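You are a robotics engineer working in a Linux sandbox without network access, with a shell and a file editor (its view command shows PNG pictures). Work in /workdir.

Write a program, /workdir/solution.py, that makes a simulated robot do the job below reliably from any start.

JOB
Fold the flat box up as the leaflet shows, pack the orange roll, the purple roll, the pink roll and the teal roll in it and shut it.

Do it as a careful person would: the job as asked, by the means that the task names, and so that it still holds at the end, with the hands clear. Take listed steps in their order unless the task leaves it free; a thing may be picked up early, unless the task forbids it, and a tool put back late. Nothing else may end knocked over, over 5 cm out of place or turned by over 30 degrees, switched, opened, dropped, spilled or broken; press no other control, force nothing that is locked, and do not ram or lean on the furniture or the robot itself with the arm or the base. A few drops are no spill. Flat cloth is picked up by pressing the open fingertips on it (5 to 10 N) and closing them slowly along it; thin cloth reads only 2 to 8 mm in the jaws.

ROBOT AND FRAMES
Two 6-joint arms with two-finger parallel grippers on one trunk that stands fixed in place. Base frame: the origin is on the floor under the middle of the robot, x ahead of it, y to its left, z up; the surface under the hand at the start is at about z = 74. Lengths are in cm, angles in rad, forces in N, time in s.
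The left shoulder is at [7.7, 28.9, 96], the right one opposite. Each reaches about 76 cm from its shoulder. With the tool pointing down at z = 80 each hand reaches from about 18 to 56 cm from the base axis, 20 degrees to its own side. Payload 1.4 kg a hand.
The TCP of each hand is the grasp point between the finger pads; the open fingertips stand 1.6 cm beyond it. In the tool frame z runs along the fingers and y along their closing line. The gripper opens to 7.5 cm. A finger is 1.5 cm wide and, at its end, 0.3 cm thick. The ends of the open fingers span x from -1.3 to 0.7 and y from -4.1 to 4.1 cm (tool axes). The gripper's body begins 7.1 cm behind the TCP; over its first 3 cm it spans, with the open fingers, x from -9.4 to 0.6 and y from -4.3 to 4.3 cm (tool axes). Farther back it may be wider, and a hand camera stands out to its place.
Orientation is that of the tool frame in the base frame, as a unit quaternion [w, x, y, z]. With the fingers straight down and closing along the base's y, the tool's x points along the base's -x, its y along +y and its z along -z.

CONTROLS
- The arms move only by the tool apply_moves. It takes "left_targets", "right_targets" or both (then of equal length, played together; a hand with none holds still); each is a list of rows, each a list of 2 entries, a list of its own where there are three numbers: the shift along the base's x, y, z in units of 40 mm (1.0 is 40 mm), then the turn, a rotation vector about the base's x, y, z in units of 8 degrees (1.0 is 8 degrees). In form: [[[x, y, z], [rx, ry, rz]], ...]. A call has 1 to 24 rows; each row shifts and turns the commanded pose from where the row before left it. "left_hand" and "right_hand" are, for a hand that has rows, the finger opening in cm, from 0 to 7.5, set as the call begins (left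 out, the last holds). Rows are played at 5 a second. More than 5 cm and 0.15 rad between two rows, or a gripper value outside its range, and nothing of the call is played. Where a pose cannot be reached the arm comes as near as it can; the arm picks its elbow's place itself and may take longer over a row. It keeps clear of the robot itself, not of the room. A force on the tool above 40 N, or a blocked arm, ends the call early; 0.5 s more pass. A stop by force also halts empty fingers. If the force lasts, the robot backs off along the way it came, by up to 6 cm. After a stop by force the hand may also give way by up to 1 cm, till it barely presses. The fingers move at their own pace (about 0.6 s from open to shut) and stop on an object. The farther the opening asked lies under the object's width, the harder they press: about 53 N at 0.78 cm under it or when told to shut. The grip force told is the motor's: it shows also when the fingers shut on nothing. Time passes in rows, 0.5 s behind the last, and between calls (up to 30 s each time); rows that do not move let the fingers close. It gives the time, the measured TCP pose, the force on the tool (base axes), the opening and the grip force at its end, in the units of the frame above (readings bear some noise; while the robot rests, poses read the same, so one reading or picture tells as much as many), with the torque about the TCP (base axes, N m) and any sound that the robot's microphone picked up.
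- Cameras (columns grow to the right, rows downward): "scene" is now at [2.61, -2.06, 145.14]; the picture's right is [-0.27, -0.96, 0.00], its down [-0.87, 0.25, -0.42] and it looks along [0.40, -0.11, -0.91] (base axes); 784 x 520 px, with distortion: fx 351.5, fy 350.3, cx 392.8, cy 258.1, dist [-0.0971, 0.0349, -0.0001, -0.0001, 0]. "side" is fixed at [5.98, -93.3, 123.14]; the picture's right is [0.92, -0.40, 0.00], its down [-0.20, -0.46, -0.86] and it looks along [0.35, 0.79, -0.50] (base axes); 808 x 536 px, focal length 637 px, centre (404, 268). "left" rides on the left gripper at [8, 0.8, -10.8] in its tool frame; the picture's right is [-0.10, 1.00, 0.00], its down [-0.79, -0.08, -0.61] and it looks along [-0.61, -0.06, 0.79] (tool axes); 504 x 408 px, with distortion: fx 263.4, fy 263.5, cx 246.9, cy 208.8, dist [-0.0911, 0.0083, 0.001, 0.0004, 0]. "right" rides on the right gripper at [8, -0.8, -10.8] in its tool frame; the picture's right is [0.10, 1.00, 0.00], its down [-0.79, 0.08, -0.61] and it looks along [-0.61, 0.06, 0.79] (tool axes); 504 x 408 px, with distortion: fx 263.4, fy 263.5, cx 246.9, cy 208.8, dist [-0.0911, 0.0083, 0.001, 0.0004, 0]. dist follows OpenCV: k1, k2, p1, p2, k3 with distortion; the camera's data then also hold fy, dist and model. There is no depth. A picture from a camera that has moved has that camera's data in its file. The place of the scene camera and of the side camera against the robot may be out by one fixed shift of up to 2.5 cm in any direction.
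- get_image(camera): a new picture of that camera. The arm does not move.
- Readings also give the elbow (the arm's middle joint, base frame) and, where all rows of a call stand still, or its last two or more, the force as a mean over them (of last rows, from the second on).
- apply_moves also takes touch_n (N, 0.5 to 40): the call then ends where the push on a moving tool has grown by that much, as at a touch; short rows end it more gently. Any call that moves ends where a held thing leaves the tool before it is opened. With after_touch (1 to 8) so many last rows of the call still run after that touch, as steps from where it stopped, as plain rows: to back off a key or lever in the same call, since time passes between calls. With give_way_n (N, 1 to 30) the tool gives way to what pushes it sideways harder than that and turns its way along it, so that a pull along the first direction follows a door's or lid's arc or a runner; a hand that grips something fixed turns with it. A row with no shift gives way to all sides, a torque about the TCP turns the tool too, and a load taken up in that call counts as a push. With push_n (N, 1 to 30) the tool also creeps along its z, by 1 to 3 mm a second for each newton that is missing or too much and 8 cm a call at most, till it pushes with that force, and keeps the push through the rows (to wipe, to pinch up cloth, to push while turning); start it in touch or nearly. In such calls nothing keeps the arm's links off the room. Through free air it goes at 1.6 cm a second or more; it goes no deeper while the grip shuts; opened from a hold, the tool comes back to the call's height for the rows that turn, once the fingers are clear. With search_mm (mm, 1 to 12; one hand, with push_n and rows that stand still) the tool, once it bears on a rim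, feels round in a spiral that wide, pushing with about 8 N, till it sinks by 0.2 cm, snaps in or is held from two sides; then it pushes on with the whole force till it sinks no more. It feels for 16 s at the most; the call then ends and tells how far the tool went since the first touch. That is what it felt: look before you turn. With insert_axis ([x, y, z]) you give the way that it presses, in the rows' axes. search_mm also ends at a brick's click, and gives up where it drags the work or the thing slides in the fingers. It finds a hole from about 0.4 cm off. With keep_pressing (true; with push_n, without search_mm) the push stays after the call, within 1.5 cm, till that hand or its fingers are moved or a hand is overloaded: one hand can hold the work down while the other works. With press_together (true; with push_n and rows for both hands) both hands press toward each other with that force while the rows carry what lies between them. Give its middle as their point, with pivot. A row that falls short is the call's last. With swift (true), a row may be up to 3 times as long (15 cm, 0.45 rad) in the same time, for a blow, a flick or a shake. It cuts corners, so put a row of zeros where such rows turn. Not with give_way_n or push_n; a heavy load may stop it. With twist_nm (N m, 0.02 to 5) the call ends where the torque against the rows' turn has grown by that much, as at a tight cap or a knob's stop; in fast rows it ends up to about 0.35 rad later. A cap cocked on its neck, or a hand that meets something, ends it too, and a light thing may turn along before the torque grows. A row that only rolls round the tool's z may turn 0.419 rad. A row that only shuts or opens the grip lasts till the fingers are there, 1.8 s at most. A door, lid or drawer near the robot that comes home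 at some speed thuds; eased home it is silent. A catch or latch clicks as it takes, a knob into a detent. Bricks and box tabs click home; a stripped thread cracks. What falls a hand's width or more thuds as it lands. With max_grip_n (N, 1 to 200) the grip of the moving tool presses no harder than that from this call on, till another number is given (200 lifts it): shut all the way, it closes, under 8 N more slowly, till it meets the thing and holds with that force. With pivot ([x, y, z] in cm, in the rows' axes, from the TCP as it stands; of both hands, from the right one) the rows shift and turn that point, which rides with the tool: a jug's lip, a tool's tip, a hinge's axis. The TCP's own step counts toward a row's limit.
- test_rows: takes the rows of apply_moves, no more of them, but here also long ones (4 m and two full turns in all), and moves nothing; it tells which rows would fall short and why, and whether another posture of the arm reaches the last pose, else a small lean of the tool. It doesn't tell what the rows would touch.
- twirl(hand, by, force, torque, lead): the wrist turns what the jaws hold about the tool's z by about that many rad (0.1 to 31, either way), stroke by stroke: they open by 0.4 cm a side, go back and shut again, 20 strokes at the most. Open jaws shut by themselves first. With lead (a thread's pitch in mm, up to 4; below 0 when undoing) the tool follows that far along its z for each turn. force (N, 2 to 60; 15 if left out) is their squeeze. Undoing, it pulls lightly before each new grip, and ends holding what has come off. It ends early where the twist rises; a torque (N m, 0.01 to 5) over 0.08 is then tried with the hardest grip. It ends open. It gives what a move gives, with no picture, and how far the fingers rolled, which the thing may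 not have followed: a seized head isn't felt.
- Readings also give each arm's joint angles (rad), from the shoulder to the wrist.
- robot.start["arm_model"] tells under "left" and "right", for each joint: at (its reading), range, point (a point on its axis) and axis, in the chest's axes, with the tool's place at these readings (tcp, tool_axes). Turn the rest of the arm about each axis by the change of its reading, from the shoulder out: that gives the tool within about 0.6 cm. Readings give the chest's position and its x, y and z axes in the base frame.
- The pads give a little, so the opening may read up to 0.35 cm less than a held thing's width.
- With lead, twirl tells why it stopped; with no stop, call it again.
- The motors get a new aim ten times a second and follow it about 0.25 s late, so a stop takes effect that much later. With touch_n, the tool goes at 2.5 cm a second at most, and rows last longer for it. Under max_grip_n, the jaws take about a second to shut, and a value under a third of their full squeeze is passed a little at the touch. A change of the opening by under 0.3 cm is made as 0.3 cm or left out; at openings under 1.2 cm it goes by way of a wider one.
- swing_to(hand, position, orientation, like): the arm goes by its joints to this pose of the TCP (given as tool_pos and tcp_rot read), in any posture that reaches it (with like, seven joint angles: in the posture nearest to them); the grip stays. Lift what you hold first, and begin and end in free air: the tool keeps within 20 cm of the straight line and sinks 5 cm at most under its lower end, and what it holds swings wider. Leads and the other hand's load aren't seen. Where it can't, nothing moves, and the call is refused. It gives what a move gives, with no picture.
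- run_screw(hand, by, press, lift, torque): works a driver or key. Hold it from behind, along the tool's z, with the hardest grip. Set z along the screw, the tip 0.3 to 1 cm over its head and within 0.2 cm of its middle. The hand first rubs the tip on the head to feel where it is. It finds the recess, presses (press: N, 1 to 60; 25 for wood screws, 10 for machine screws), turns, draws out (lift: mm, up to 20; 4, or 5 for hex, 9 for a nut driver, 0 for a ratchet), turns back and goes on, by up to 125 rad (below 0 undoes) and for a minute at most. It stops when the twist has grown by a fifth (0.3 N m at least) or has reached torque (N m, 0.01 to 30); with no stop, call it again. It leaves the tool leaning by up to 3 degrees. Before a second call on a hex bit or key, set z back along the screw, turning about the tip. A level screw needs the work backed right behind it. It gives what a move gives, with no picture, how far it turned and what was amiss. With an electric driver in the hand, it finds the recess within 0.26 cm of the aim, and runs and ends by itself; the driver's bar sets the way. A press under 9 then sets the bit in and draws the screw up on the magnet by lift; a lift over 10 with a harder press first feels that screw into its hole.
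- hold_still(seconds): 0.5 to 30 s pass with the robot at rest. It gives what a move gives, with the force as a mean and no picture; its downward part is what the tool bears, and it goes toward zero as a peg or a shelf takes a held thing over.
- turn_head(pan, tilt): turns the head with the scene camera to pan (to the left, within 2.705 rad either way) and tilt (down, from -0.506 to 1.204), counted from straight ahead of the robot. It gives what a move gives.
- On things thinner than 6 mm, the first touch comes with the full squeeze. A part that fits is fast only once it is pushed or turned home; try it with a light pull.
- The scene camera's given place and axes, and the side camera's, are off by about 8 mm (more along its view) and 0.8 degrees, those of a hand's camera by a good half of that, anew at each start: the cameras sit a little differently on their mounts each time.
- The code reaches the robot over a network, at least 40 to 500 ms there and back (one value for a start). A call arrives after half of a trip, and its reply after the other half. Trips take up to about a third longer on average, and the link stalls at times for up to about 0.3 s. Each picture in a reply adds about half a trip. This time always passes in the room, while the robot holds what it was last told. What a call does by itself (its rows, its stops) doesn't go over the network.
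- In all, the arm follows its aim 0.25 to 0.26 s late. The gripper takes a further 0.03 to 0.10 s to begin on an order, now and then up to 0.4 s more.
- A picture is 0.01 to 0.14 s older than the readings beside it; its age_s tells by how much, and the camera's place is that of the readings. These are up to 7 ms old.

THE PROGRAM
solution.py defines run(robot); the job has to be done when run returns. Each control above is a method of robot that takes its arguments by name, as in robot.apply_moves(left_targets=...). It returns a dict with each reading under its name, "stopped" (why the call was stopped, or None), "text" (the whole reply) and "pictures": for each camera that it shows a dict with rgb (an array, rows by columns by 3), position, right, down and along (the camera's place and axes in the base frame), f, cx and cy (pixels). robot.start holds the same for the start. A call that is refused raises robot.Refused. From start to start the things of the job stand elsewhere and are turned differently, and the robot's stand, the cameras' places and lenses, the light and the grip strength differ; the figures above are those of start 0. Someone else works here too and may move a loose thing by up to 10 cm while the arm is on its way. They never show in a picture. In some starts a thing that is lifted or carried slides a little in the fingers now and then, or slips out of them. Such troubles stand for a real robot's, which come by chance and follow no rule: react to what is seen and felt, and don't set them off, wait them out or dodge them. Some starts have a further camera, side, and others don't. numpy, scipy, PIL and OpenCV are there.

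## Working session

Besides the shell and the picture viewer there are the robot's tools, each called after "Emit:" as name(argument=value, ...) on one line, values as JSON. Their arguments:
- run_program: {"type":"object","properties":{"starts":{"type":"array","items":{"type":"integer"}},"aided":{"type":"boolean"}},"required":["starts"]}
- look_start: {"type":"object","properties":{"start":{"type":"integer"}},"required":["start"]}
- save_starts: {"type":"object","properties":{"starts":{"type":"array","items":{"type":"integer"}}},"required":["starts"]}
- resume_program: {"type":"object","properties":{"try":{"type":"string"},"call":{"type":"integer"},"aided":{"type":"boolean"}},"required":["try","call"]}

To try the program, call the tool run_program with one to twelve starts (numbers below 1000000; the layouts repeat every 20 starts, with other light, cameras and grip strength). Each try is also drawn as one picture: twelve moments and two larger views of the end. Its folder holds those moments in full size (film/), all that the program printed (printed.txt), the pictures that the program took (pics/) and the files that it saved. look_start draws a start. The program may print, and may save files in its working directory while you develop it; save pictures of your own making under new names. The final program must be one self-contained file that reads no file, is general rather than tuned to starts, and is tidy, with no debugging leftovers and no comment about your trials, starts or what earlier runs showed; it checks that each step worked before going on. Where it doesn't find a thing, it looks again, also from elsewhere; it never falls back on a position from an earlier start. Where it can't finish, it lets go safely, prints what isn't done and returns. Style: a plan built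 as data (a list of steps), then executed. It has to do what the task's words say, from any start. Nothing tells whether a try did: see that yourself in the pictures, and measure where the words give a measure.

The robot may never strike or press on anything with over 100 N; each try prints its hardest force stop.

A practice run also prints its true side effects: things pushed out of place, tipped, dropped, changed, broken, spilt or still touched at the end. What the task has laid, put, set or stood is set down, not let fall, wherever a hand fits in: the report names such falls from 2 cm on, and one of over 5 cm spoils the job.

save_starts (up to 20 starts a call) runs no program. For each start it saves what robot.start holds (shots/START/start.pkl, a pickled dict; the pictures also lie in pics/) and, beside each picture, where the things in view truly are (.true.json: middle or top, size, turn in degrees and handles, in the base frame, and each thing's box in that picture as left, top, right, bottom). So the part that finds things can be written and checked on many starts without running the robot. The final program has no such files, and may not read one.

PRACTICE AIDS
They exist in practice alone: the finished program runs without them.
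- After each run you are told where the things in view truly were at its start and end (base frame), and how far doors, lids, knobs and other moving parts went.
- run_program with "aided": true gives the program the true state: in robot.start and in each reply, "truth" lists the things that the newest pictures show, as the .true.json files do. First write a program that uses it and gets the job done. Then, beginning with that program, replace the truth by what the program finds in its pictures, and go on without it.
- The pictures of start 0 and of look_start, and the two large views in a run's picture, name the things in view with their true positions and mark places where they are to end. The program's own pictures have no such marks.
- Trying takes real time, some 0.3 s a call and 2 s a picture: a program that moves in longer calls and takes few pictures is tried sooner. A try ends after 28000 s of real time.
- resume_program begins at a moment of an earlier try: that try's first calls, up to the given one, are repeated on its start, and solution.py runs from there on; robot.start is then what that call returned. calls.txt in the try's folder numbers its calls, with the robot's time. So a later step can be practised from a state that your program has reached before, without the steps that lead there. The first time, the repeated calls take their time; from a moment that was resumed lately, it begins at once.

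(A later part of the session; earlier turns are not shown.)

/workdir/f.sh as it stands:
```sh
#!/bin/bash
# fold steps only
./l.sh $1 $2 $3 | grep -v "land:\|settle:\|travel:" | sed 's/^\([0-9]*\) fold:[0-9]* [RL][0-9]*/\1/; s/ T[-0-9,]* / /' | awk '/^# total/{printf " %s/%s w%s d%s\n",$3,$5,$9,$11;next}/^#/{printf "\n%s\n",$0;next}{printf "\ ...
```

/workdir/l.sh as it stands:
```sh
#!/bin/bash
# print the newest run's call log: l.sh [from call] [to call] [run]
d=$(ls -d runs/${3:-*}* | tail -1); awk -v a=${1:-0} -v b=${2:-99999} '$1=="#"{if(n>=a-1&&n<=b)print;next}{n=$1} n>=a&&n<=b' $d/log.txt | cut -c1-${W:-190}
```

Emit:
resume_program(try="053_start18", call=156, aided=true)

```text
start 18: the program ran to its end; ended at 347 s after 65 calls; force stops 0; side effects: none; picture: runs/057_start18/film.png
truly, at the start (base frame, cm): flat box middle [39.5, -10.4, 74.1], turned 173.0 degrees; orange roll middle [35.6, 22.7, 75.5], turned -141.0 degrees; flat box inside top [39.4, -10.5, 74.3], turned 173.0 degrees; purple roll middle [35.4, 14.1, 75.5], turned -106.0 degrees; pink roll middle [44.2, 22.6, 75.5], turned -71.0 degrees; teal roll middle [44.0, 14.0, 75.5], turned -36.0 degrees; flat box right side middle [29.4, -9.2, 74.1], turned to 0.0 degrees (shut 90.0, open 0.0); flat box right front ear middle [30.7, 1.5, 74.1], turned to 0.0 degrees (shut 90.0, open 0.0); label roll tray middle [39.8, 18.4, 74.6], turned -91.0 degrees; flat box right back ear middle [28.2, -19.7, 74.1], turned to 0.0 degrees (shut 90.0, open 0.0); flat box front wall middle [40.7, 0.2, 74.1], turned to -0.0 degrees (shut 90.0, open 0.0); flat box wall top middle [40.9, 2.5, 74.1], turned to 0.0 degrees (shut 90.0, open 0.0); flat box back wall middle [38.2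, -20.9, 74.1], turned to -0.0 degrees (shut 90.0, open 0.0); flat box inner wall middle [41.2, 4.7, 74.1], turned to 0.0 degrees (shut 90.0, open 0.0); flat box right lid wing middle [27.9, -30.2, 74.1], turned to 0.0 degrees (shut 90.0, open 0.0); flat box left side middle [49.5, -11.5, 74.1], turned to 0.0 degrees (shut 90.0, open 0.0)
truly, at the end (base frame, cm): flat box middle [35.7, -15.2, 74.2], turned 174.0 degrees; orange roll middle [35.6, 22.7, 75.5], turned -141.0 degrees; flat box inside top [35.7, -15.3, 74.3], turned 174.0 degrees; purple roll middle [35.4, 14.1, 75.5], turned -106.0 degrees; pink roll middle [44.2, 22.6, 75.5], turned -71.0 degrees; teal roll middle [44.0, 14.0, 75.5], turned -36.0 degrees; flat box lid flap middle [32.5, -43.7, 75.7], turned to 94.5 degrees (shut 90.0, open 0.0); flat box lid middle [33.4, -35.8, 74.1], turned to 0.1 degrees (shut 90.0, open 0.0); flat box right lid wing middle [24.2, -35.0, 74.2], turned to 0.1 degrees (shut 90.0, open 0.0); flat box left lid wing middle [42.5, -37.0, 74.2], turned to 0.1 degrees (shut 90.0, open 0.0); flat box back wall middle [34.5, -25.7, 74.2], turned to -0.1 degrees (shut 90.0, open 0.0); flat box left back ear middle [43.1, -26.6, 76.0], turned to -0.3 degrees (shut 90.0, open 0.0); flat box right back ear middle [24.5, -24.5, 74.2], turned to 0.1 degrees (shut 90.0, open 0.0); flat box left side middle [44.2, -16.1, 76.1], turned to 77.5 degrees (shut 90.0, open 0.0); flat box right side middle [25.6, -14.0, 74.2], turned to 0.0 degrees (shut 90.0, open 0.0); label roll tray middle [39.8, 18.4, 74.6], turned -91.0 degrees
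truly, parts that move: flat box right side turns from 90 (shut) to 0 (open) degrees: 0 at the start, 0 to 0 on the way, 0 at the end; flat box right front ear turns from 90 (shut) to 0 (open) degrees: 0 at the start, 0 to 0 on the way, 0 at the end; flat box right back ear turns from 90 (shut) to 0 (open) degrees: 0 at the start, 0 to 0.1 on the way, 0.1 at the end; flat box front wall turns from 90 (shut) to 0 (open) degrees: -0 at the start, -0 to -0 on the way, 0 at the end; flat box wall top turns from 90 (shut) to 0 (open) degrees: 0 at the start, 0 to 0 on the way, -0 at the end; flat box back wall turns from 90 (shut) to 0 (open) degrees: -0 at the start, -0.1 to -0 on the way, -0.1 at the end; flat box inner wall turns from 90 (shut) to 0 (open) degrees: 0 at the start, 0 to 0 on the way, -0 at the end; flat box right lid wing turns from 90 (shut) to 0 (open) degrees: 0 at the start, 0 to 0.1 on the way, 0.1 at the end
fold ['far side'] right 0 0 -1 38.0 rest 44 inset 3.4 depth 1.5
KEY 158 taken 
STOP 182 stopped in row 2 (right hand): the held thing left the tool; the commanded pose is now the measured one
fold fs78/85 flap44/44 slid [-1.2 -0.8 -0.6]
== fold: call 186
fold ['flap'] right 0 0 -1 38.0 rest 44 inset 4.0 depth 1.2
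fold fs78/78 flap94/93 slid [-0.7 -0.8 -0.9]
== fold: call 221
```

```bash
cd /workdir && ./f.sh 157 400 | sed 's/ r[-0-9]*,[-0-9]*,[-0-9]* / /'
```

```text
171 e0.2,0.4,0.6 F3,2,24 o6.2g6 |  44/8 w-0.34 d3.37
172 e0.0,0.4,0.5 F3,2,24 o5.4g1 | fs61 54/14 w-0.54 d3.03
173 e-0.3,0.3,0.4 F3,1,25 o4.4g0 | fs82 64/19 w-1.29 d3.03
174 e-0.2,0.3,0.4 F4,1,24 o4.0g0 | fs91 74/23 w-1.28 d3.03
175 e0.0,0.3,0.4 F6,0,24 o3.6g0 | fs100 84/28 w-1.29 d3.03
176 e0.1,0.3,0.4 F5,1,22 o3.4g0 | fs105 94/32 w-0.99 d3.03
177 e0.1,0.1,0.2 F6,-1,22 o3.0g0 | fs113 104/37 w-0.88 d3.03
178 e0.3,0.1,0.4 F4,0,27 o2.8g0 | fs117 114/38 w-0.48 d3.03
179 e0.7,0.3,0.7 F5,1,29 o2.6g0 | fs120 124/38 w-0.05 d3.03
180 e0.6,0.1,0.7 F5,-1,28 o2.2g0 | fs127 134/38 w0.05 d3.03
181 e0.6,0.1,0.6 F3,0,26 o1.6g5 | fs138 ffe-5 fbe-5 144/38 w-0.13 d3.03
183 e0.7,-0.1,0.5 F2,-2,25 o1.4g9 | fs138 ffe-4 fbe-4 154/38 w0.04 d3.03
# fold fs78/85 flap44/44 slid [-1.2 -0.8 -0.6]
# fold ['flap'] right 0 0 -1 38.0 rest 44 inset 4.0 depth 1.2
205 e-0.2,0.2,0.2 F1,0,23 o5.2g1 | flap67 44/6 w-1.29 d4.00
206 e-0.2,0.7,0.1 F2,-3,26 o4.6g0 | flap84 54/11 w-1.19 d3.50
207 e-0.2,0.8,0.0 F2,-2,25 o4.2g0 | flap94 64/15 w-1.29 d3.50
208 e-0.2,0.7,0.0 F2,-1,28 o3.8g0 | flap103 74/18 w-1.26 d3.50
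209 e-0.5,0.4,-0.1 F1,-3,30 o3.8g0 | flap106 84/21 w-0.91 d3.50
210 e-0.5,0.3,-0.1 F1,-3,31 o3.5g0 | flap117 94/24 w-0.80 d3.50
211 e-0.5,0.2,0.0 F0,-2,31 o3.4g0 |  104/27 w-0.37 d3.50
212 e-0.2,-0.1,0.4 F0,-2,31 o3.3g0 | flap120 114/28 w0.02 d3.50
213 e-0.4,-0.1,0.3 F-2,-2,32 o3.0g0 | flap130 124/29 w0.07 d3.50
214 e-0.2,-0.1,0.4 F-1,-1,30 o2.6g0 | flap140 134/28 w0.04 d3.50
215 e-0.1,-0.1,0.4 F1,0,26 o2.2g0 | flap150 144/25 w-0.00 d3.50
216 e0.0,-0.1,0.3 F2,0,26 o1.8g0 | flap161 154/21 w-0.12 d3.50
217 e-0.3,-0.1,0.3 F-1,-1,25 o1.8g0 | flap166 164/14 w0.10 d3.50
218 e-0.5,0.1,0.2 F-2,1,23 o1.5g0 | flap172 168/11 w-0.16 d3.50
# fold fs78/78 flap94/93 slid [-0.7 -0.8 -0.9]
```

```bash
cd /workdir && ls && wc -l src/*.py devbot.py common.py
```

```text
__pycache__
cam.py
common.py
devbot.py
dv.py
e17.py
e18.py
e19.py
e20.py
e21.py
e22.py
e23.py
e24.py
e25.py
e26.py
f.sh
flatfit.py
l.sh
lk.py
mk.sh
mock.py
mont.py
old
p.sh
pics
runs
shots
solution.py
src
start0
t11.py
t12.py
t13.py
t14.py
t15.py
v
  274 src/a_geom.py
  196 src/b_vision.py
  325 src/c_robot.py
   36 src/d_fold.py
  164 src/e_roll.py
  118 src/f_twist.py
    3 src/g_front.py
   88 devbot.py
   32 common.py
 1236 total
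```

```bash
cd /workdir && cat src/a_geom.py && cat src/c_robot.py
```

```text
import copy

import cv2
import numpy as np
from scipy.spatial.transform import Rotation

# ---------------------------------------------------------------- geometry
# Lengths are in cm. Hinge angles and leans are in degrees, joint angles in radians.

TABLE = 74.0
X, Y, UP = np.eye(3)
HANDS = ("left", "right")


class Failed(Exception):
    """A step did not work."""


def vec(*values):
    return np.array(values, float)


def unit(v):
    return v / (np.linalg.norm(v, axis=-1, keepdims=True) + 1e-12)


def sin(degrees):
    return np.sin(np.radians(degrees))


def cos(degrees):
    return np.cos(np.radians(degrees))


def turn(axis, degrees):
    return cv2.Rodrigues(np.asarray(axis, float) * np.radians(degrees))[0]


def rotation_vector(R):
    return Rotation.from_matrix(R).as_rotvec()


def about(k, radians):
    """Rotations about base axis k, for an array of angles."""
    i, j = (k + 1) % 3, (k + 2) % 3
    R = np.zeros(np.shape(radians) + (3, 3))
    R[..., k, k] = 1
    R[..., i, i] = R[..., j, j] = np.cos(radians)
    R[..., j, i] = np.sin(radians)
    R[..., i, j] = -R[..., j, i]
    return R


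def between(a, b, t):
    """The pose a share t of the way from pose a to pose b."""
    return a[0] + (b[0] - a[0]) * t, cv2.Rodrigues(rotation_vector(b[1] @ a[1].T) * t)[0] @ a[1]


# ---------------------------------------------------------------- the arms' shape

SHOULDER, UPPER_ARM, FOREARM, WRIST = vec(2, 0, 0), vec(0, 0, 26.4), vec(24.5, 0, 6), vec(7.4, 0, 0)
WRIST_TO_TCP = vec(4.4, 0, 16.63)
TOOL_AT_ZERO = np.array([[0, 0, 1.0], [0, 1, 0], [-1, 0, 0]])
LOWEST = vec(-2.58, -1.536, -1.536, -1.536, -1.536, -2.059)
HIGHEST = vec(2.58, 2.059, 1.483, 1.536, 1.536, 2.059)
TIP = 1.8
WIDE = 7.4

# Balls (x, y, z, radius; tool axes) that cover a finger, counted from its pad, and the rest of the hand.
FINGER_BALLS = np.array([(x, y, z, r) for xs, y, z, r in (
    ((0,), .2, 1.0, .8), ((-.3, -1.6), .3, -.3, 1.0), ((-.4, -2.1, -3.5), .5, -2.0, 1.25),
    ((-.6, -3, -5.2), .9, -3.9, 1.5), ((-.7, -3.2, -5.7, -8), 1.2, -5.9, 1.7)) for x in xs])
HAND_BALLS = np.array([(x, y, -8.3, 2.4) for x in (-1.4, -4.4, -7.4) for y in (-2.4, 2.4)]
                      + [(-4.4, 0, z, 3.3) for z in (-10.5, -13.5, -16.5)]
                      + [(1, 0, -12.3, 1.5), (3.5, 0, -12.3, 1.5), (6, 0, -12.3, 1.5), (8.6, 0, -12.1, 2.4)])
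LINK_RADII = vec(4.2, 4.2, 4.2, 4.2, 4.2, 4.2, 4.2, 4.2, 4.6, 5.4, 4.4)
UPPER_BALLS = slice(2 * len(FINGER_BALLS), 2 * len(FINGER_BALLS) + 4)


class Linkage:
    """Kinematics of one arm. Joints are counted from the pose with the upper arm up and the hand ahead."""

    def __init__(self, base):
        self.base = base

    def frames(self, q):
        """Joint places, joint axes and the tool's pose."""
        yaw = about(2, q[..., 0])
        upper, fore, pitch = (yaw @ about(1, q[..., 1:n].sum(-1)) for n in (2, 3, 4))
        R = pitch @ about(2, q[..., 4]) @ about(0, q[..., 5]) @ TOOL_AT_ZERO
        shoulder = self.base + yaw @ SHOULDER
        elbow = shoulder + upper @ UPPER_ARM
        bend = elbow + fore @ FOREARM
        wrist = bend + pitch @ WRIST
        places = np.stack([self.base + 0 * wrist, shoulder, elbow, bend, wrist, wrist], -2)
        axes = np.stack([yaw[..., 2], yaw[..., 1], yaw[..., 1], yaw[..., 1], pitch[..., 2], R[..., 2]], -2)
        return places, axes, wrist + R @ WRIST_TO_TCP, R

    def pose(self, q):
        return self.frames(q)[2:]

    def jacobian(self, q, point=None):
        places, axes, p, _ = self.frames(q)
        return np.vstack([np.cross(axes, (p if point is None else point) - places).T, axes.T])

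    def joints(self, p, R):
        """The joints for a pose; NaN beyond the arm's length."""
        w = p - R @ WRIST_TO_TCP - self.base
        yaw = np.arctan2(w[..., 1], w[..., 0])
        M = about(2, -yaw) @ R @ TOOL_AT_ZERO.T
        pitch = np.arctan2(-M[..., 2, 0], M[..., 0, 0])
        out = np.hypot(w[..., 0], w[..., 1]) - SHOULDER[0] - WRIST[0] * np.cos(pitch)
        up = w[..., 2] + WRIST[0] * np.sin(pitch)
        a, b = UPPER_ARM[2], np.linalg.norm(FOREARM)
        c = (out ** 2 + up ** 2 - a * a - b * b) / (2 * a * b)
        bend = np.arccos(np.where(np.abs(c) < 1, c, np.nan))
        shoulder = np.arctan2(out, up) - np.arctan2(b * np.sin(bend), a + b * np.cos(bend))
        elbow = bend - np.arctan2(FOREARM[0], FOREARM[2])
        return np.stack([yaw, shoulder, elbow, pitch - shoulder - elbow,
                         np.arcsin(np.clip(M[..., 1, 0], -1, 1)), np.arctan2(-M[..., 1, 2], M[..., 1, 1])], -1)

    def balls(self, q, opening):
        """Centres and radii of balls that cover the arm: the fingers first, the camera last."""
        places, axes, p, R = self.frames(q)
        shoulder, elbow, bend, wrist = (places[..., k, :] for k in (1, 2, 3, 4))
        crook = elbow + about(2, q[..., 0]) @ about(1, q[..., 1] + q[..., 2]) @ vec(3, 0, 5.5)
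        links = [shoulder + (elbow - shoulder) * t for t in (0, .25, .5, .75, 1)]
        links += [crook + (bend - crook) * t for t in (0, .25, .5, .75, 1)] + [wrist + 6.8 * axes[..., 4, :]]
        finger = FINGER_BALLS + [0, opening / 2, 0, 0]
        hand = np.vstack([finger, finger * [1, -1, 1, 1], HAND_BALLS])
        on_hand = p[..., None, :] + hand[:, :3] @ np.swapaxes(R, -1, -2)
        n = 2 * len(finger)
        centres = np.concatenate([on_hand[..., :n, :], np.stack(links, -2), on_hand[..., n:, :]], -2)
        return centres, np.r_[hand[:n, 3], LINK_RADII, hand[n:, 3]]


# ---------------------------------------------------------------- the box's shape
# Box axes: the origin is in the middle of the base, on the table; y points to the front wall,
# x to the side that is called far.

HALF = 0.15


def mirrored(outline):
    return [(-x, y) for x, y in outline[::-1]]


SIDE = [(8.15, -8.3), (12.07, -8.3), (12.07, 8.3), (8.15, 8.3)]
FRONT_EAR = [(8.38, 8.3), (11.9, 8.3), (11.9, 11.45), (10.95, 13.3), (8.38, 13.3)]
BACK_EAR = [(8.38, -12.9), (10.95, -12.9), (11.9, -11.1), (11.9, -8.3), (8.38, -8.3)]
WING = [(7.7, -28.25), (10.8, -27.05), (10.8, -16.5), (10.3, -15.4), (9.4, -14.3), (8.5, -13.6), (7.7, -13.25)]
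SLOTS = [[(x, 7.85), (x + 3.6, 7.85), (x + 3.6, 8.2), (x, 8.2)] for x in (-6.3, 2.7)]

# Each panel on the flat blank: its parent, the middle of its crease, the way it points from there,
# its outline (counter-clockwise) and which sides of that outline are cut edges.
PANELS = {
    "base": (None, None, None, [(-8.15, -8.66), (8.15, -8.66), (8.15, 8.67), (-8.15, 8.67)], ()),
    "far side": ("base", (8.15, 0), X, SIDE, (1,)),
    "near side": ("base", (-8.15, 0), -X, mirrored(SIDE), (1,)),
    "far front ear": ("far side", (10.15, 8.3), Y, FRONT_EAR, (1, 2, 3, 4)),
    "near front ear": ("near side", (-10.15, 8.3), Y, mirrored(FRONT_EAR), (0, 1, 2, 4)),
    "far back ear": ("far side", (10.15, -8.3), -Y, BACK_EAR, (0, 1, 2, 4)),
    "near back ear": ("near side", (-10.15, -8.3), -Y, mirrored(BACK_EAR), (1, 2, 3, 4)),
    "front wall": ("base", (0, 8.67), Y, [(-8.2, 8.67), (8.2, 8.67), (8.2, 12.56), (-8.2, 12.56)], (1, 3)),
    "wall top": ("front wall", (0, 12.56), Y, [(-7.85, 12.56), (7.85, 12.56), (7.85, 13.24), (-7.85, 13.24)], (1, 3)),
    "inner wall": ("wall top", (0, 13.24), Y, [(-7.85, 13.24), (7.85, 13.24), (7.55, 16.95), (-7.55, 16.95)], (1, 2, 3)),
    "back wall": ("base", (0, -8.66), -Y, [(-8.15, -12.58), (8.15, -12.58), (8.15, -8.66), (-8.15, -8.66)], (1, 3)),
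    "lid": ("back wall", (0, -12.58), -Y, [(-7.7, -28.85), (7.7, -28.85), (7.7, -12.58), (-7.7, -12.58)], ()),
    "far wing": ("lid", (7.7, -21.5), X, WING, (0, 1, 2, 3, 4, 5)),
    "near wing": ("lid", (-7.7, -21.5), -X, mirrored(WING), (0, 1, 2, 3, 4, 5)),
    "flap": ("lid", (0, -28.85), -Y, [(-6.05, -31.95), (6.05, -31.95), (7.2, -28.85), (-7.2, -28.85)], (0, 1, 3)),
}
NAMES = list(PANELS)


def family(name):
    """A panel and all that hang on it."""
    return [name] + [n for child in NAMES if PANELS[child][0] == name for n in family(child)]


def panel_planes():
    """Each panel as the planes (normal, offset) round it, its two faces first, and which of them are cut."""
    planes, cut = np.zeros((len(NAMES), 9, 4)), np.zeros((len(NAMES), 9), bool)
    planes[:] = (0, 0, 1, HALF)
    planes[:, 1] = (0, 0, -1, HALF)
    for k, name in enumerate(NAMES):
        outline = np.array(PANELS[name][3])
        along = unit(np.roll(outline, -1, 0) - outline)
        normal = np.c_[along[:, 1], -along[:, 0]]
        planes[k, 2:2 + len(outline)] = np.c_[normal, np.zeros(len(outline)), (normal * outline).sum(1)]
        cut[k, [2 + i for i in PANELS[name][4]]] = True
    return planes, cut


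def edge_points(step=0.4):
    """Points on both rims of all edges but the tabs', with their tangents and their panels' numbers."""
    edges = [(k, PANELS[n][3], i) for k, n in enumerate(NAMES) for i in range(len(PANELS[n][3]))]
    edges += [(0, slot[::-1], i) for slot in SLOTS for i in (0, 2)]
    points, tangents, owners = [], [], []
    for k, outline, i in edges:
        a, b = vec(*outline[i], 0), vec(*outline[(i + 1) % len(outline)], 0)
        length = np.linalg.norm(b - a)
        count = max(1, int((length - .4) / step))
        for t in (np.arange(count) + .5) / count * (length - .4) + .2:
            point = a + unit(b - a) * t
            for z in () if point[1] > 16.9 and 2.6 < abs(point[0]) < 6.4 else (HALF, -HALF):
                points.append(point + UP * z)
                tangents.append(unit(b - a))
                owners.append(k)
    return np.array(points), np.array(tangents), np.array(owners)


PLANES, CUT = panel_planes()
EDGE_POINTS, EDGE_TANGENTS, EDGE_OWNERS = edge_points()


class Box:
    """Where the box lies (x, y, heading) and how far each crease is folded."""

    def __init__(self, place, angles=None):
        self.place = np.array(place, float)
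        self.angles = dict(angles or {name: 0.0 for name in NAMES[1:]})
        self.R = turn(UP, self.place[2])
        self.origin = vec(*self.place[:2], TABLE)
        frames = {"base": (self.R, self.origin + UP * HALF)}
        for name in NAMES[1:]:
            parent, crease, way = PANELS[name][:3]
            R, shift = frames[parent]
            Q, crease = turn(np.cross(way, UP), self.angles[name]), vec(*crease, 0)
            frames[name] = R @ Q, shift + R @ (crease - Q @ crease)
        self.turns, self.shifts = (np.array([frames[n][i] for n in NAMES]) for i in (0, 1))

    def folded(self, changes):
        return Box(self.place, {**self.angles, **changes})

    def at(self, point):
        """A point in box axes, in the base frame."""
        return self.origin + np.asarray(point, float) @ self.R.T

    def on(self, name, point):
        """A point of a panel, given as on the flat blank, in the base frame."""
        k = NAMES.index(name)
        return self.shifts[k] + np.asarray(point, float) @ self.turns[k].T

    def crease(self, name):
        """The middle and the axis of a panel's crease."""
        _, middle, way = PANELS[name][:3]
        return self.on(name, vec(*middle, 0)), self.turns[NAMES.index(name)] @ np.cross(way, UP)

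    def planes(self):
        normals = PLANES[..., :3] @ self.turns.transpose(0, 2, 1)
        return normals, PLANES[..., 3] + (normals * self.shifts[:, None]).sum(-1)

    def distances(self, points):
        """About how far points are from each panel."""
        normals, offsets = self.planes()
        out = (points @ normals.reshape(-1, 3).T).reshape(points.shape[:-1] + offsets.shape) - offsets
        return np.hypot(np.maximum(out[..., :2].max(-1), 0), np.maximum(out[..., 2:].max(-1), 0))

    def cast(self, eye, rays):
        """What rays meet (0 nothing, 1 a cut edge, 2 a face of the card) and how far away."""
        normals, offsets = self.planes()
        slope = (rays @ normals.reshape(-1, 3).T).reshape((-1,) + offsets.shape) + 1e-12
        t = (offsets - normals @ eye) / slope
        entry = np.where(slope < 0, t, -np.inf)
        depth = entry.max(-1)
        depth[(depth > np.where(slope > 0, t, np.inf).min(-1)) | (depth < 0)] = np.inf
        rows, first = np.arange(len(rays)), depth.argmin(1)
        depth, plane = depth[rows, first], entry[rows, first].argmax(1)
        kind = np.where(np.isinf(depth), 0, np.where(CUT[first, plane], 1, 2))
        spot = (eye + rays * np.where(kind > 0, depth, 0)[:, None] - self.origin) @ self.R
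        for slot in SLOTS:
            kind[(first == 0) & ((spot[:, :2] > slot[0]) & (spot[:, :2] < slot[2])).all(1)] = 1
        return kind, depth


# ---------------------------------------------------------------- moving the arms

STIFFNESS = vec(8000, 8000, 8000, 1000, 1000, 1000)        # of the motors, N cm / rad
FLEX = vec(2, 2, 3, 10, 10, 10) * 1e-5                     # of what the motors do not read, rad / N cm
STICTION = vec(.005, -.003, .016, .0115, .014, .012)       # how far friction lets a joint trail, rad
STICTION_BY_REACH = vec(0, .00065, 0, 0, 0, 0)             # more of it for each cm that the wrist is out
MOST_GIVE = .42                                            # a joint that trails by much more counts as blocked, rad
SAG = vec(0, .0025, .005, 0, 0, 0)
PLATFORM = vec(-40, -42, 79), vec(16.6, 42, 86)             # corners of the plate that carries the arms
PARKED = {"left": vec(.2, -.3, .4, .9, 0, 0), "right": vec(-1, -.3, .4, .9, 0, 0)}
ERRORS = {"left": slice(3, 9), "right": slice(9, 15), "scene": slice(15, 21)}


class Stopped(Failed):
    """The robot ended a move early."""


def wrench(force, lever=(0, 0, 0)):
    """A force that acts at lever from the TCP."""
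    return np.r_[force, np.cross(lever, force)]


def block_distance(points, low, high):
    return np.linalg.norm(np.maximum(np.maximum(low - points, points - high), 0), axis=-1)


class Arm(Linkage):
    """One arm. Its true joints are the read ones plus an offset that the hand camera measures."""

    def __init__(self, name, start):
        points = np.array(start["arm_model"][name]["point"]) @ np.array(start["chest axes"]) + start["chest position"]
        super().__init__(vec(*points[0, :2], points[1, 2]))
        self.name = name
        self.offset = np.zeros(6)
        self.mounts = []
        self.unsure = False
        self.read(start)
        self.accept()
        (p, R), view = self.reading, View(start["pictures"][name])
        self.camera = R.T @ (view.eye - p), R.T @ view.R

    def read(self, reply):
        w, *xyz = reply[self.name + "_tcp_rot"]
        self.reading = vec(*reply[self.name + "_tool_pos"]), Rotation.from_quat([*xyz, w]).as_matrix()
        self.felt = vec(*reply[self.name + "_force"], *np.multiply(reply[self.name + "_torque"], 100))
        self.opening = reply[self.name + "_opening"]
        self.squeeze = reply[self.name + "_finger_force"]

    def accept(self):
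        """Take the measured pose as the commanded one, as the robot does after a stop."""
        self.told = self.reading
        self.aim = self.joints(*self.reading)
        self.slack, self.trim, self.load = np.zeros((3, 6))

    @property
    def q(self):
        q = self.joints(*self.reading) + self.offset
        torque = self.jacobian(q).T @ self.felt
        friction = 1.15 * self.stiction(q) * STIFFNESS
        return q + FLEX * (torque - np.clip(torque, -friction, friction))

    @property
    def now(self):
        return self.pose(self.q)

    @property
    def goal(self):
        return self.aim + self.offset

    def stiction(self, q):
        return STICTION + STICTION_BY_REACH * max(np.linalg.norm((self.frames(q)[0][4] - self.base)[:2]), 8)

    def margin(self, q):
        """How far joints are from their limits; negative where they cannot be reached."""
        q = q - self.offset
        return np.nan_to_num(np.minimum(q - LOWEST, HIGHEST - q).min(-1), nan=-1)

    def give(self, q, load):
        """How far the joints yield to a load that the hand exerts."""
        places, axes, p, _ = self.frames(q)
        return (np.cross(axes, p[..., None, :] - places) @ load[:3] + axes @ load[3:]) * (1 / STIFFNESS + FLEX)

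    def command(self, q, load):
        """The pose to command so that the arm, for all its friction, gets to joints q and exerts load there."""
        aim = q - self.offset
        self.slack = np.clip(self.slack + 400 * (aim - self.aim), -1, 1)
        self.aim, self.load = aim, load
        give = self.give(q, load)
        ahead = aim + self.slack * self.stiction(q) - SAG + self.trim + give / max(1, np.abs(give).max() / MOST_GIVE)
        self.told = self.pose(np.clip(ahead, LOWEST + .004, HIGHEST - .004))
        return self.told


class Robot:
    """The two arms, and what is known of the things round them."""

    def __init__(self, api):
        self.api = api
        self.arms = {name: Arm(name, api.start) for name in HANDS}
        self.box = None
        self.leaflet = None
        self.bracing = None
        self.low_things = []
        self.scene_error = np.zeros(6)
        self.doubt = np.diag(np.r_[np.zeros(15), 1.5, 1.5, 1.5, .012, .012, .012] ** 2)
        for name, arm in self.arms.items():
            J = arm.jacobian(arm.q)[:3]
            self.doubt[ERRORS[name], ERRORS[name]] = np.linalg.inv(np.diag(np.radians([1.5, 3, 3, 4, 2.5, 2.5]) ** -2) + J.T @ J)

    def take(self, reply):
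        for arm in self.arms.values():
            arm.read(reply)
        return reply

    def play(self, paths, grips=None, loads=None, squeeze=None, wait=0, **options):
        """Play joint paths, one row a point. A hand's load grows to the given one over the first rows."""
        count = max(map(len, paths.values())) + wait
        poses = {}
        for name, path in paths.items():
            arm = self.arms[name]
            if arm.margin(np.array(path)).min() < -.03:
                raise Failed(f"the {name} arm cannot reach there")
        for name, path in paths.items():
            arm = self.arms[name]
            before, after = arm.load, (loads or {}).get(name, np.zeros(6))
            shares = np.minimum(1, np.arange(1, count + 1) / min(4, count))[:, None]
            ramp = after if np.ndim(after) == 2 else before + (after - before) * shares
            poses[name] = [arm.told] + [arm.command(path[min(i, len(path) - 1)], ramp[min(i, len(ramp) - 1)])
                                        for i in range(count)]
        rows = {name: [] for name in paths}
        for i in range(count):
            steps = {name: (p[i + 1][0] - p[i][0], rotation_vector(p[i + 1][1] @ p[i][1].T)) for name, p in poses.items()}
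            parts = 1 + int(max(max(np.linalg.norm(a) / 4.5, np.linalg.norm(b) / .14) for a, b in steps.values()))
            for name, (a, b) in steps.items():
                rows[name] += [[list(a / 4 / parts), list(np.degrees(b) / 8 / parts)]] * parts
        options.update({name + "_hand": float(np.clip(width, 0, 7.5)) for name, width in (grips or {}).items()})
        if squeeze:
            options["max_grip_n"] = squeeze
        for i in range(0, max(map(len, rows.values())), 24):
            reply = self.take(self.api.apply_moves(**{n + "_targets": r[i:i + 24] for n, r in rows.items()}, **options))
            trouble = reply["stopped"] or next((f"{k}: {v}" for k, v in reply.items() if "out of reach" in k), None)
            if trouble and "left the tool" in trouble:
                rest = {}
                for name, path in paths.items():
                    self.arms[name].accept()
                    rest[name] = path[np.abs(np.array(path) - self.arms[name].q).sum(1).argmin():]
                return self.play(rest, grips, loads, squeeze, wait)
            if trouble:
                for name, arm in self.arms.items():
                    if name in paths or name in trouble:
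                        arm.accept()
                        arm.unsure = True
                raise Stopped(trouble)
        return reply

    def move(self, arm, *poses, step=1.5, swing=5, grip=None, load=None, **options):
        """Move one hand through poses on straight lines, by step cm or swing degrees a row at most."""
        path, last = [], arm.pose(arm.goal)
        for pose in poses or [last]:
            angle = np.degrees(np.linalg.norm(rotation_vector(pose[1] @ last[1].T)))
            count = max(1, int(np.ceil(max(np.linalg.norm(pose[0] - last[0]) / step, angle / swing))))
            path += [arm.joints(*between(last, pose, (i + 1) / count)) for i in range(count)]
            last = pose
        return self.play({arm.name: path}, None if grip is None else {arm.name: grip},
                         None if load is None else {arm.name: load}, **options)

    def settle(self, arm, within=.12, tries=4, most=.03):
        """Trim the command until the hand is where it was sent."""
        for _ in range(tries):
            error = arm.goal - arm.q
            effects = arm.jacobian(arm.q, arm.now[0] + TIP * arm.now[1][:, 2]) * error * vec(1, 1, 1, 8, 8, 8)[:, None]
            if np.linalg.norm(effects.sum(1)) < within:
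                return
            wrong = np.linalg.norm(effects, axis=0) > within / 2
            arm.trim = np.clip(arm.trim + error * (wrong & (arm.slack * np.sign(error) > .9)), -most, most)
            arm.slack = np.where(wrong, np.sign(error), arm.slack)
            self.move(arm, load=arm.load, wait=1)

    def land(self, arm, pose, gap=.6):
        """Lower the hand in short steps until it touches; how much higher than pose it does."""
        self.move(arm, lifted(pose, gap), step=.5, wait=1)
        for height in np.arange(gap, -2.2, -.2):
            p, R = arm.now
            above = (p - pose[0] + TIP * (R - pose[1])[:, 2])[2]
            if arm.felt[2] > 5.5 or above > height + .85:
                return above
            self.move(arm, lifted(pose, height - .2), wait=1)
        raise Failed("the fingers found nothing to stand on")

    def other(self, arm):
        return self.arms["left" if arm.name == "right" else "right"]

    def clearance(self, arm, q, opening, box=None, touching=(), other=True, press=0):
        """How far the arm stays from everything at joints q. The fingers may be on the panels named in touching."""
        q = np.nan_to_num(q)
        centres, radii = arm.balls(q, opening)
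        soft = centres[..., 2:] - TABLE
        if box or self.box:
            soft = np.concatenate([soft, (box or self.box).distances(centres)], -1)
        if touching:
            soft[..., :2 * len(FINGER_BALLS), :] += np.where(np.isin(["base"] + NAMES, ["base", *touching]), np.inf, 1)
        soft = soft.min(-1)
        as_told = arm.balls(q - arm.offset + arm.give(q, wrench(-1.2 * press * UP)), opening)[0]
        gaps = [soft, block_distance(centres, *PLATFORM) - .5, block_distance(as_told, *PLATFORM) - .5]
        own = np.linalg.norm(centres[..., None, :] - centres[..., None, UPPER_BALLS, :], axis=-1).min(-1) - 6.5
        own[..., UPPER_BALLS.start:UPPER_BALLS.stop + 7] = np.inf
        gaps.append(own)
        if self.leaflet is not None:
            gaps.append((centres - self.leaflet[0]) @ self.leaflet[1])
        for middle, radius, top in self.low_things:
            out = np.maximum(np.linalg.norm(centres[..., :2] - middle[:2], axis=-1) - radius, 0)
            gaps.append(np.hypot(out, np.maximum(centres[..., 2] - top, 0)))
        if other is not False:
            partner = self.other(arm)
            places, sizes = partner.balls(partner.goal[None] if other is True else other, partner.opening if other is True else WIDE)
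            places, sizes = places.reshape(-1, 3), np.tile(sizes, len(places))
            squares = (centres ** 2).sum(-1)[..., None] + (places ** 2).sum(-1) - 2 * centres @ places.T
            gaps.append((np.sqrt(np.maximum(squares, 0)) - sizes).min(-1) - 2.7)
        return (np.min(gaps, 0) - radii).min(-1)

    def travel(self, arm, pose, grip=None):
        """Go to a pose through free air, round whatever is in the way."""
        start, end = arm.goal, arm.joints(*pose)
        if arm.margin(end) < 0:
            raise Failed(f"the {arm.name} arm cannot reach there")
        width = max(arm.opening, grip or 0)

        def line(*stops):
            return np.concatenate([np.linspace(a, b, 2 + int(np.abs((b - a) * vec(55, 45, 40, 30, 28, 22)).max() / 2.5))[1:]
                                   for a, b in zip(stops, stops[1:])])

        def raised(q, by):
            p, R = arm.pose(q)
            options = [arm.joints(p + UP * by, turn(np.cross(p - arm.base, UP) / 45, lean) @ R) for lean in (0, 15, 30, 50)]
            return next((o for o in options if arm.margin(o) > 0), q)

        ends = self.clearance(arm, np.array([start, end]), width)
        routes = [()] + [(raised(start, a), raised(end, b)) for a, b in ((4, 4), (9, 9), (3, 14), (14, 3), (18, 18))]
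        random = np.random.default_rng(0)
        for _ in range(150):
            via = np.clip(raised((start + end) / 2, 8) + random.normal(0, .4, 6), LOWEST + .1, HIGHEST - .1)
            routes.append((raised(start, random.uniform(0, 14)), via, raised(end, random.uniform(0, 14))))
        best = -np.inf, None
        for route in routes:
            path = line(start, *route, end)
            steps = np.arange(1, len(path) + 1)
            wanted = np.minimum(2.5, np.minimum(ends[0] - .2 + .2 * steps, ends[1] - .4 + .2 * steps[::-1]))
            spare = (self.clearance(arm, path, width) - wanted).min()
            best = max(best, (spare, path), key=lambda pair: pair[0])
            if spare >= 0:
                break
        if best[0] < -1.5:
            raise Failed(f"no free way for the {arm.name} hand")
        arm.trim = np.zeros(6)
        self.play({arm.name: best[1]}, None if grip is None else {arm.name: grip}, wait=2)
        if arm.unsure:
            *xyz, w = Rotation.from_matrix(arm.told[1]).as_quat()
            self.take(self.api.swing_to(hand=arm.name, position=list(arm.told[0]), orientation=[w, *xyz]))
            arm.unsure = False

    def park(self, arm):
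        self.travel(arm, arm.pose(PARKED[arm.name]), WIDE)

    def make_way(self, arm, poses):
        """Park the other hand if it is near any of these poses."""
        partner = self.other(arm)
        q = arm.joints(np.array([p for p, _ in poses]), np.array([R for _, R in poses]))
        centres = [each.balls(joints, WIDE)[0].reshape(-1, 3) for each, joints in ((arm, q), (partner, partner.goal))]
        if np.nanmin(np.linalg.norm(centres[0][:, None] - centres[1], axis=-1)) < 18:
            self.park(partner)

    # ------------------------------------------------------------ looking

    def view(self, camera):
        """A new picture. A hand camera's pose is corrected by all that is known of its arm."""
        view = View(self.api.get_image(camera=camera)["pictures"][camera])
        if camera in self.arms:
            arm = self.arms[camera]
            place, axes = arm.camera
            arm.reading = placed(view.eye, view.R @ axes.T, place)
            if len(arm.mounts) < 5 and (arm.opening > 5 or not arm.mounts):
                arm.mounts.append(mount_shift(view, arm.reading, arm.opening))
            p, R = arm.now
            view.eye, view.R = p + R @ (place + np.median(arm.mounts, 0)), R @ axes
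        else:
            view.shift(self.scene_error)
        balls = [[part[:-4 if name == camera else None] for part in arm.balls(arm.q, arm.opening)]
                 for name, arm in self.arms.items()]
        view.balls = np.vstack([b[0] for b in balls]), np.concatenate([b[1] for b in balls]) + .1
        return view

    def look(self, camera, ranges=None, slid=.6):
        """Measure the box with a camera, and with it that camera's own errors.

        ranges gives for each crease in doubt the span that its angle may lie in;
        slid is how far the box may have moved.
        """
        view, box, ranges = self.view(camera), self.box, ranges or {}
        link = np.zeros((6, 21))
        link[:, :3] = -np.array([[*X, 0, 0, 0], [*Y, 0, 0, 0], np.radians([*np.cross(UP, view.eye - box.origin), *UP])]).T
        arm = self.arms.get(camera)
        link[:, ERRORS[camera]] = arm.jacobian(arm.q, view.eye) if arm else np.eye(6)
        loose = {name: 3.0 for name in NAMES[1:] if box.angles[name] and name not in ranges}
        tries = []
        for far in (slid, 2.5 + slid):
            doubt = self.doubt + np.diag(np.r_[far, far, 3 * far, np.zeros(18)] ** 2)
            prior = link @ doubt @ link.T + np.diag(vec(.15, .15, .15, .007, .007, .007) ** 2)
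            fit = best_fit(view, box, prior, loose if arm else {}, ranges)
            tries.append((fit.score - 8 * len(tries), fit, doubt, prior))
            if fit.agree > .8 * fit.count:
                break
        _, fit, doubt, prior = max(tries, key=lambda each: each[0])
        self.seen = fit
        if not fit.good:
            raise Failed("the box is not seen where it should be")
        gain = doubt @ link.T @ np.linalg.inv(prior)
        change = gain @ fit.change
        self.doubt = doubt - gain @ (prior - fit.spread) @ gain.T
        for name, each in self.arms.items():
            each.offset = each.offset + change[ERRORS[name]]
        self.scene_error = self.scene_error + change[ERRORS["scene"]]
        self.box = Box(box.place + change[:3], fit.box.angles)
        return fit
```

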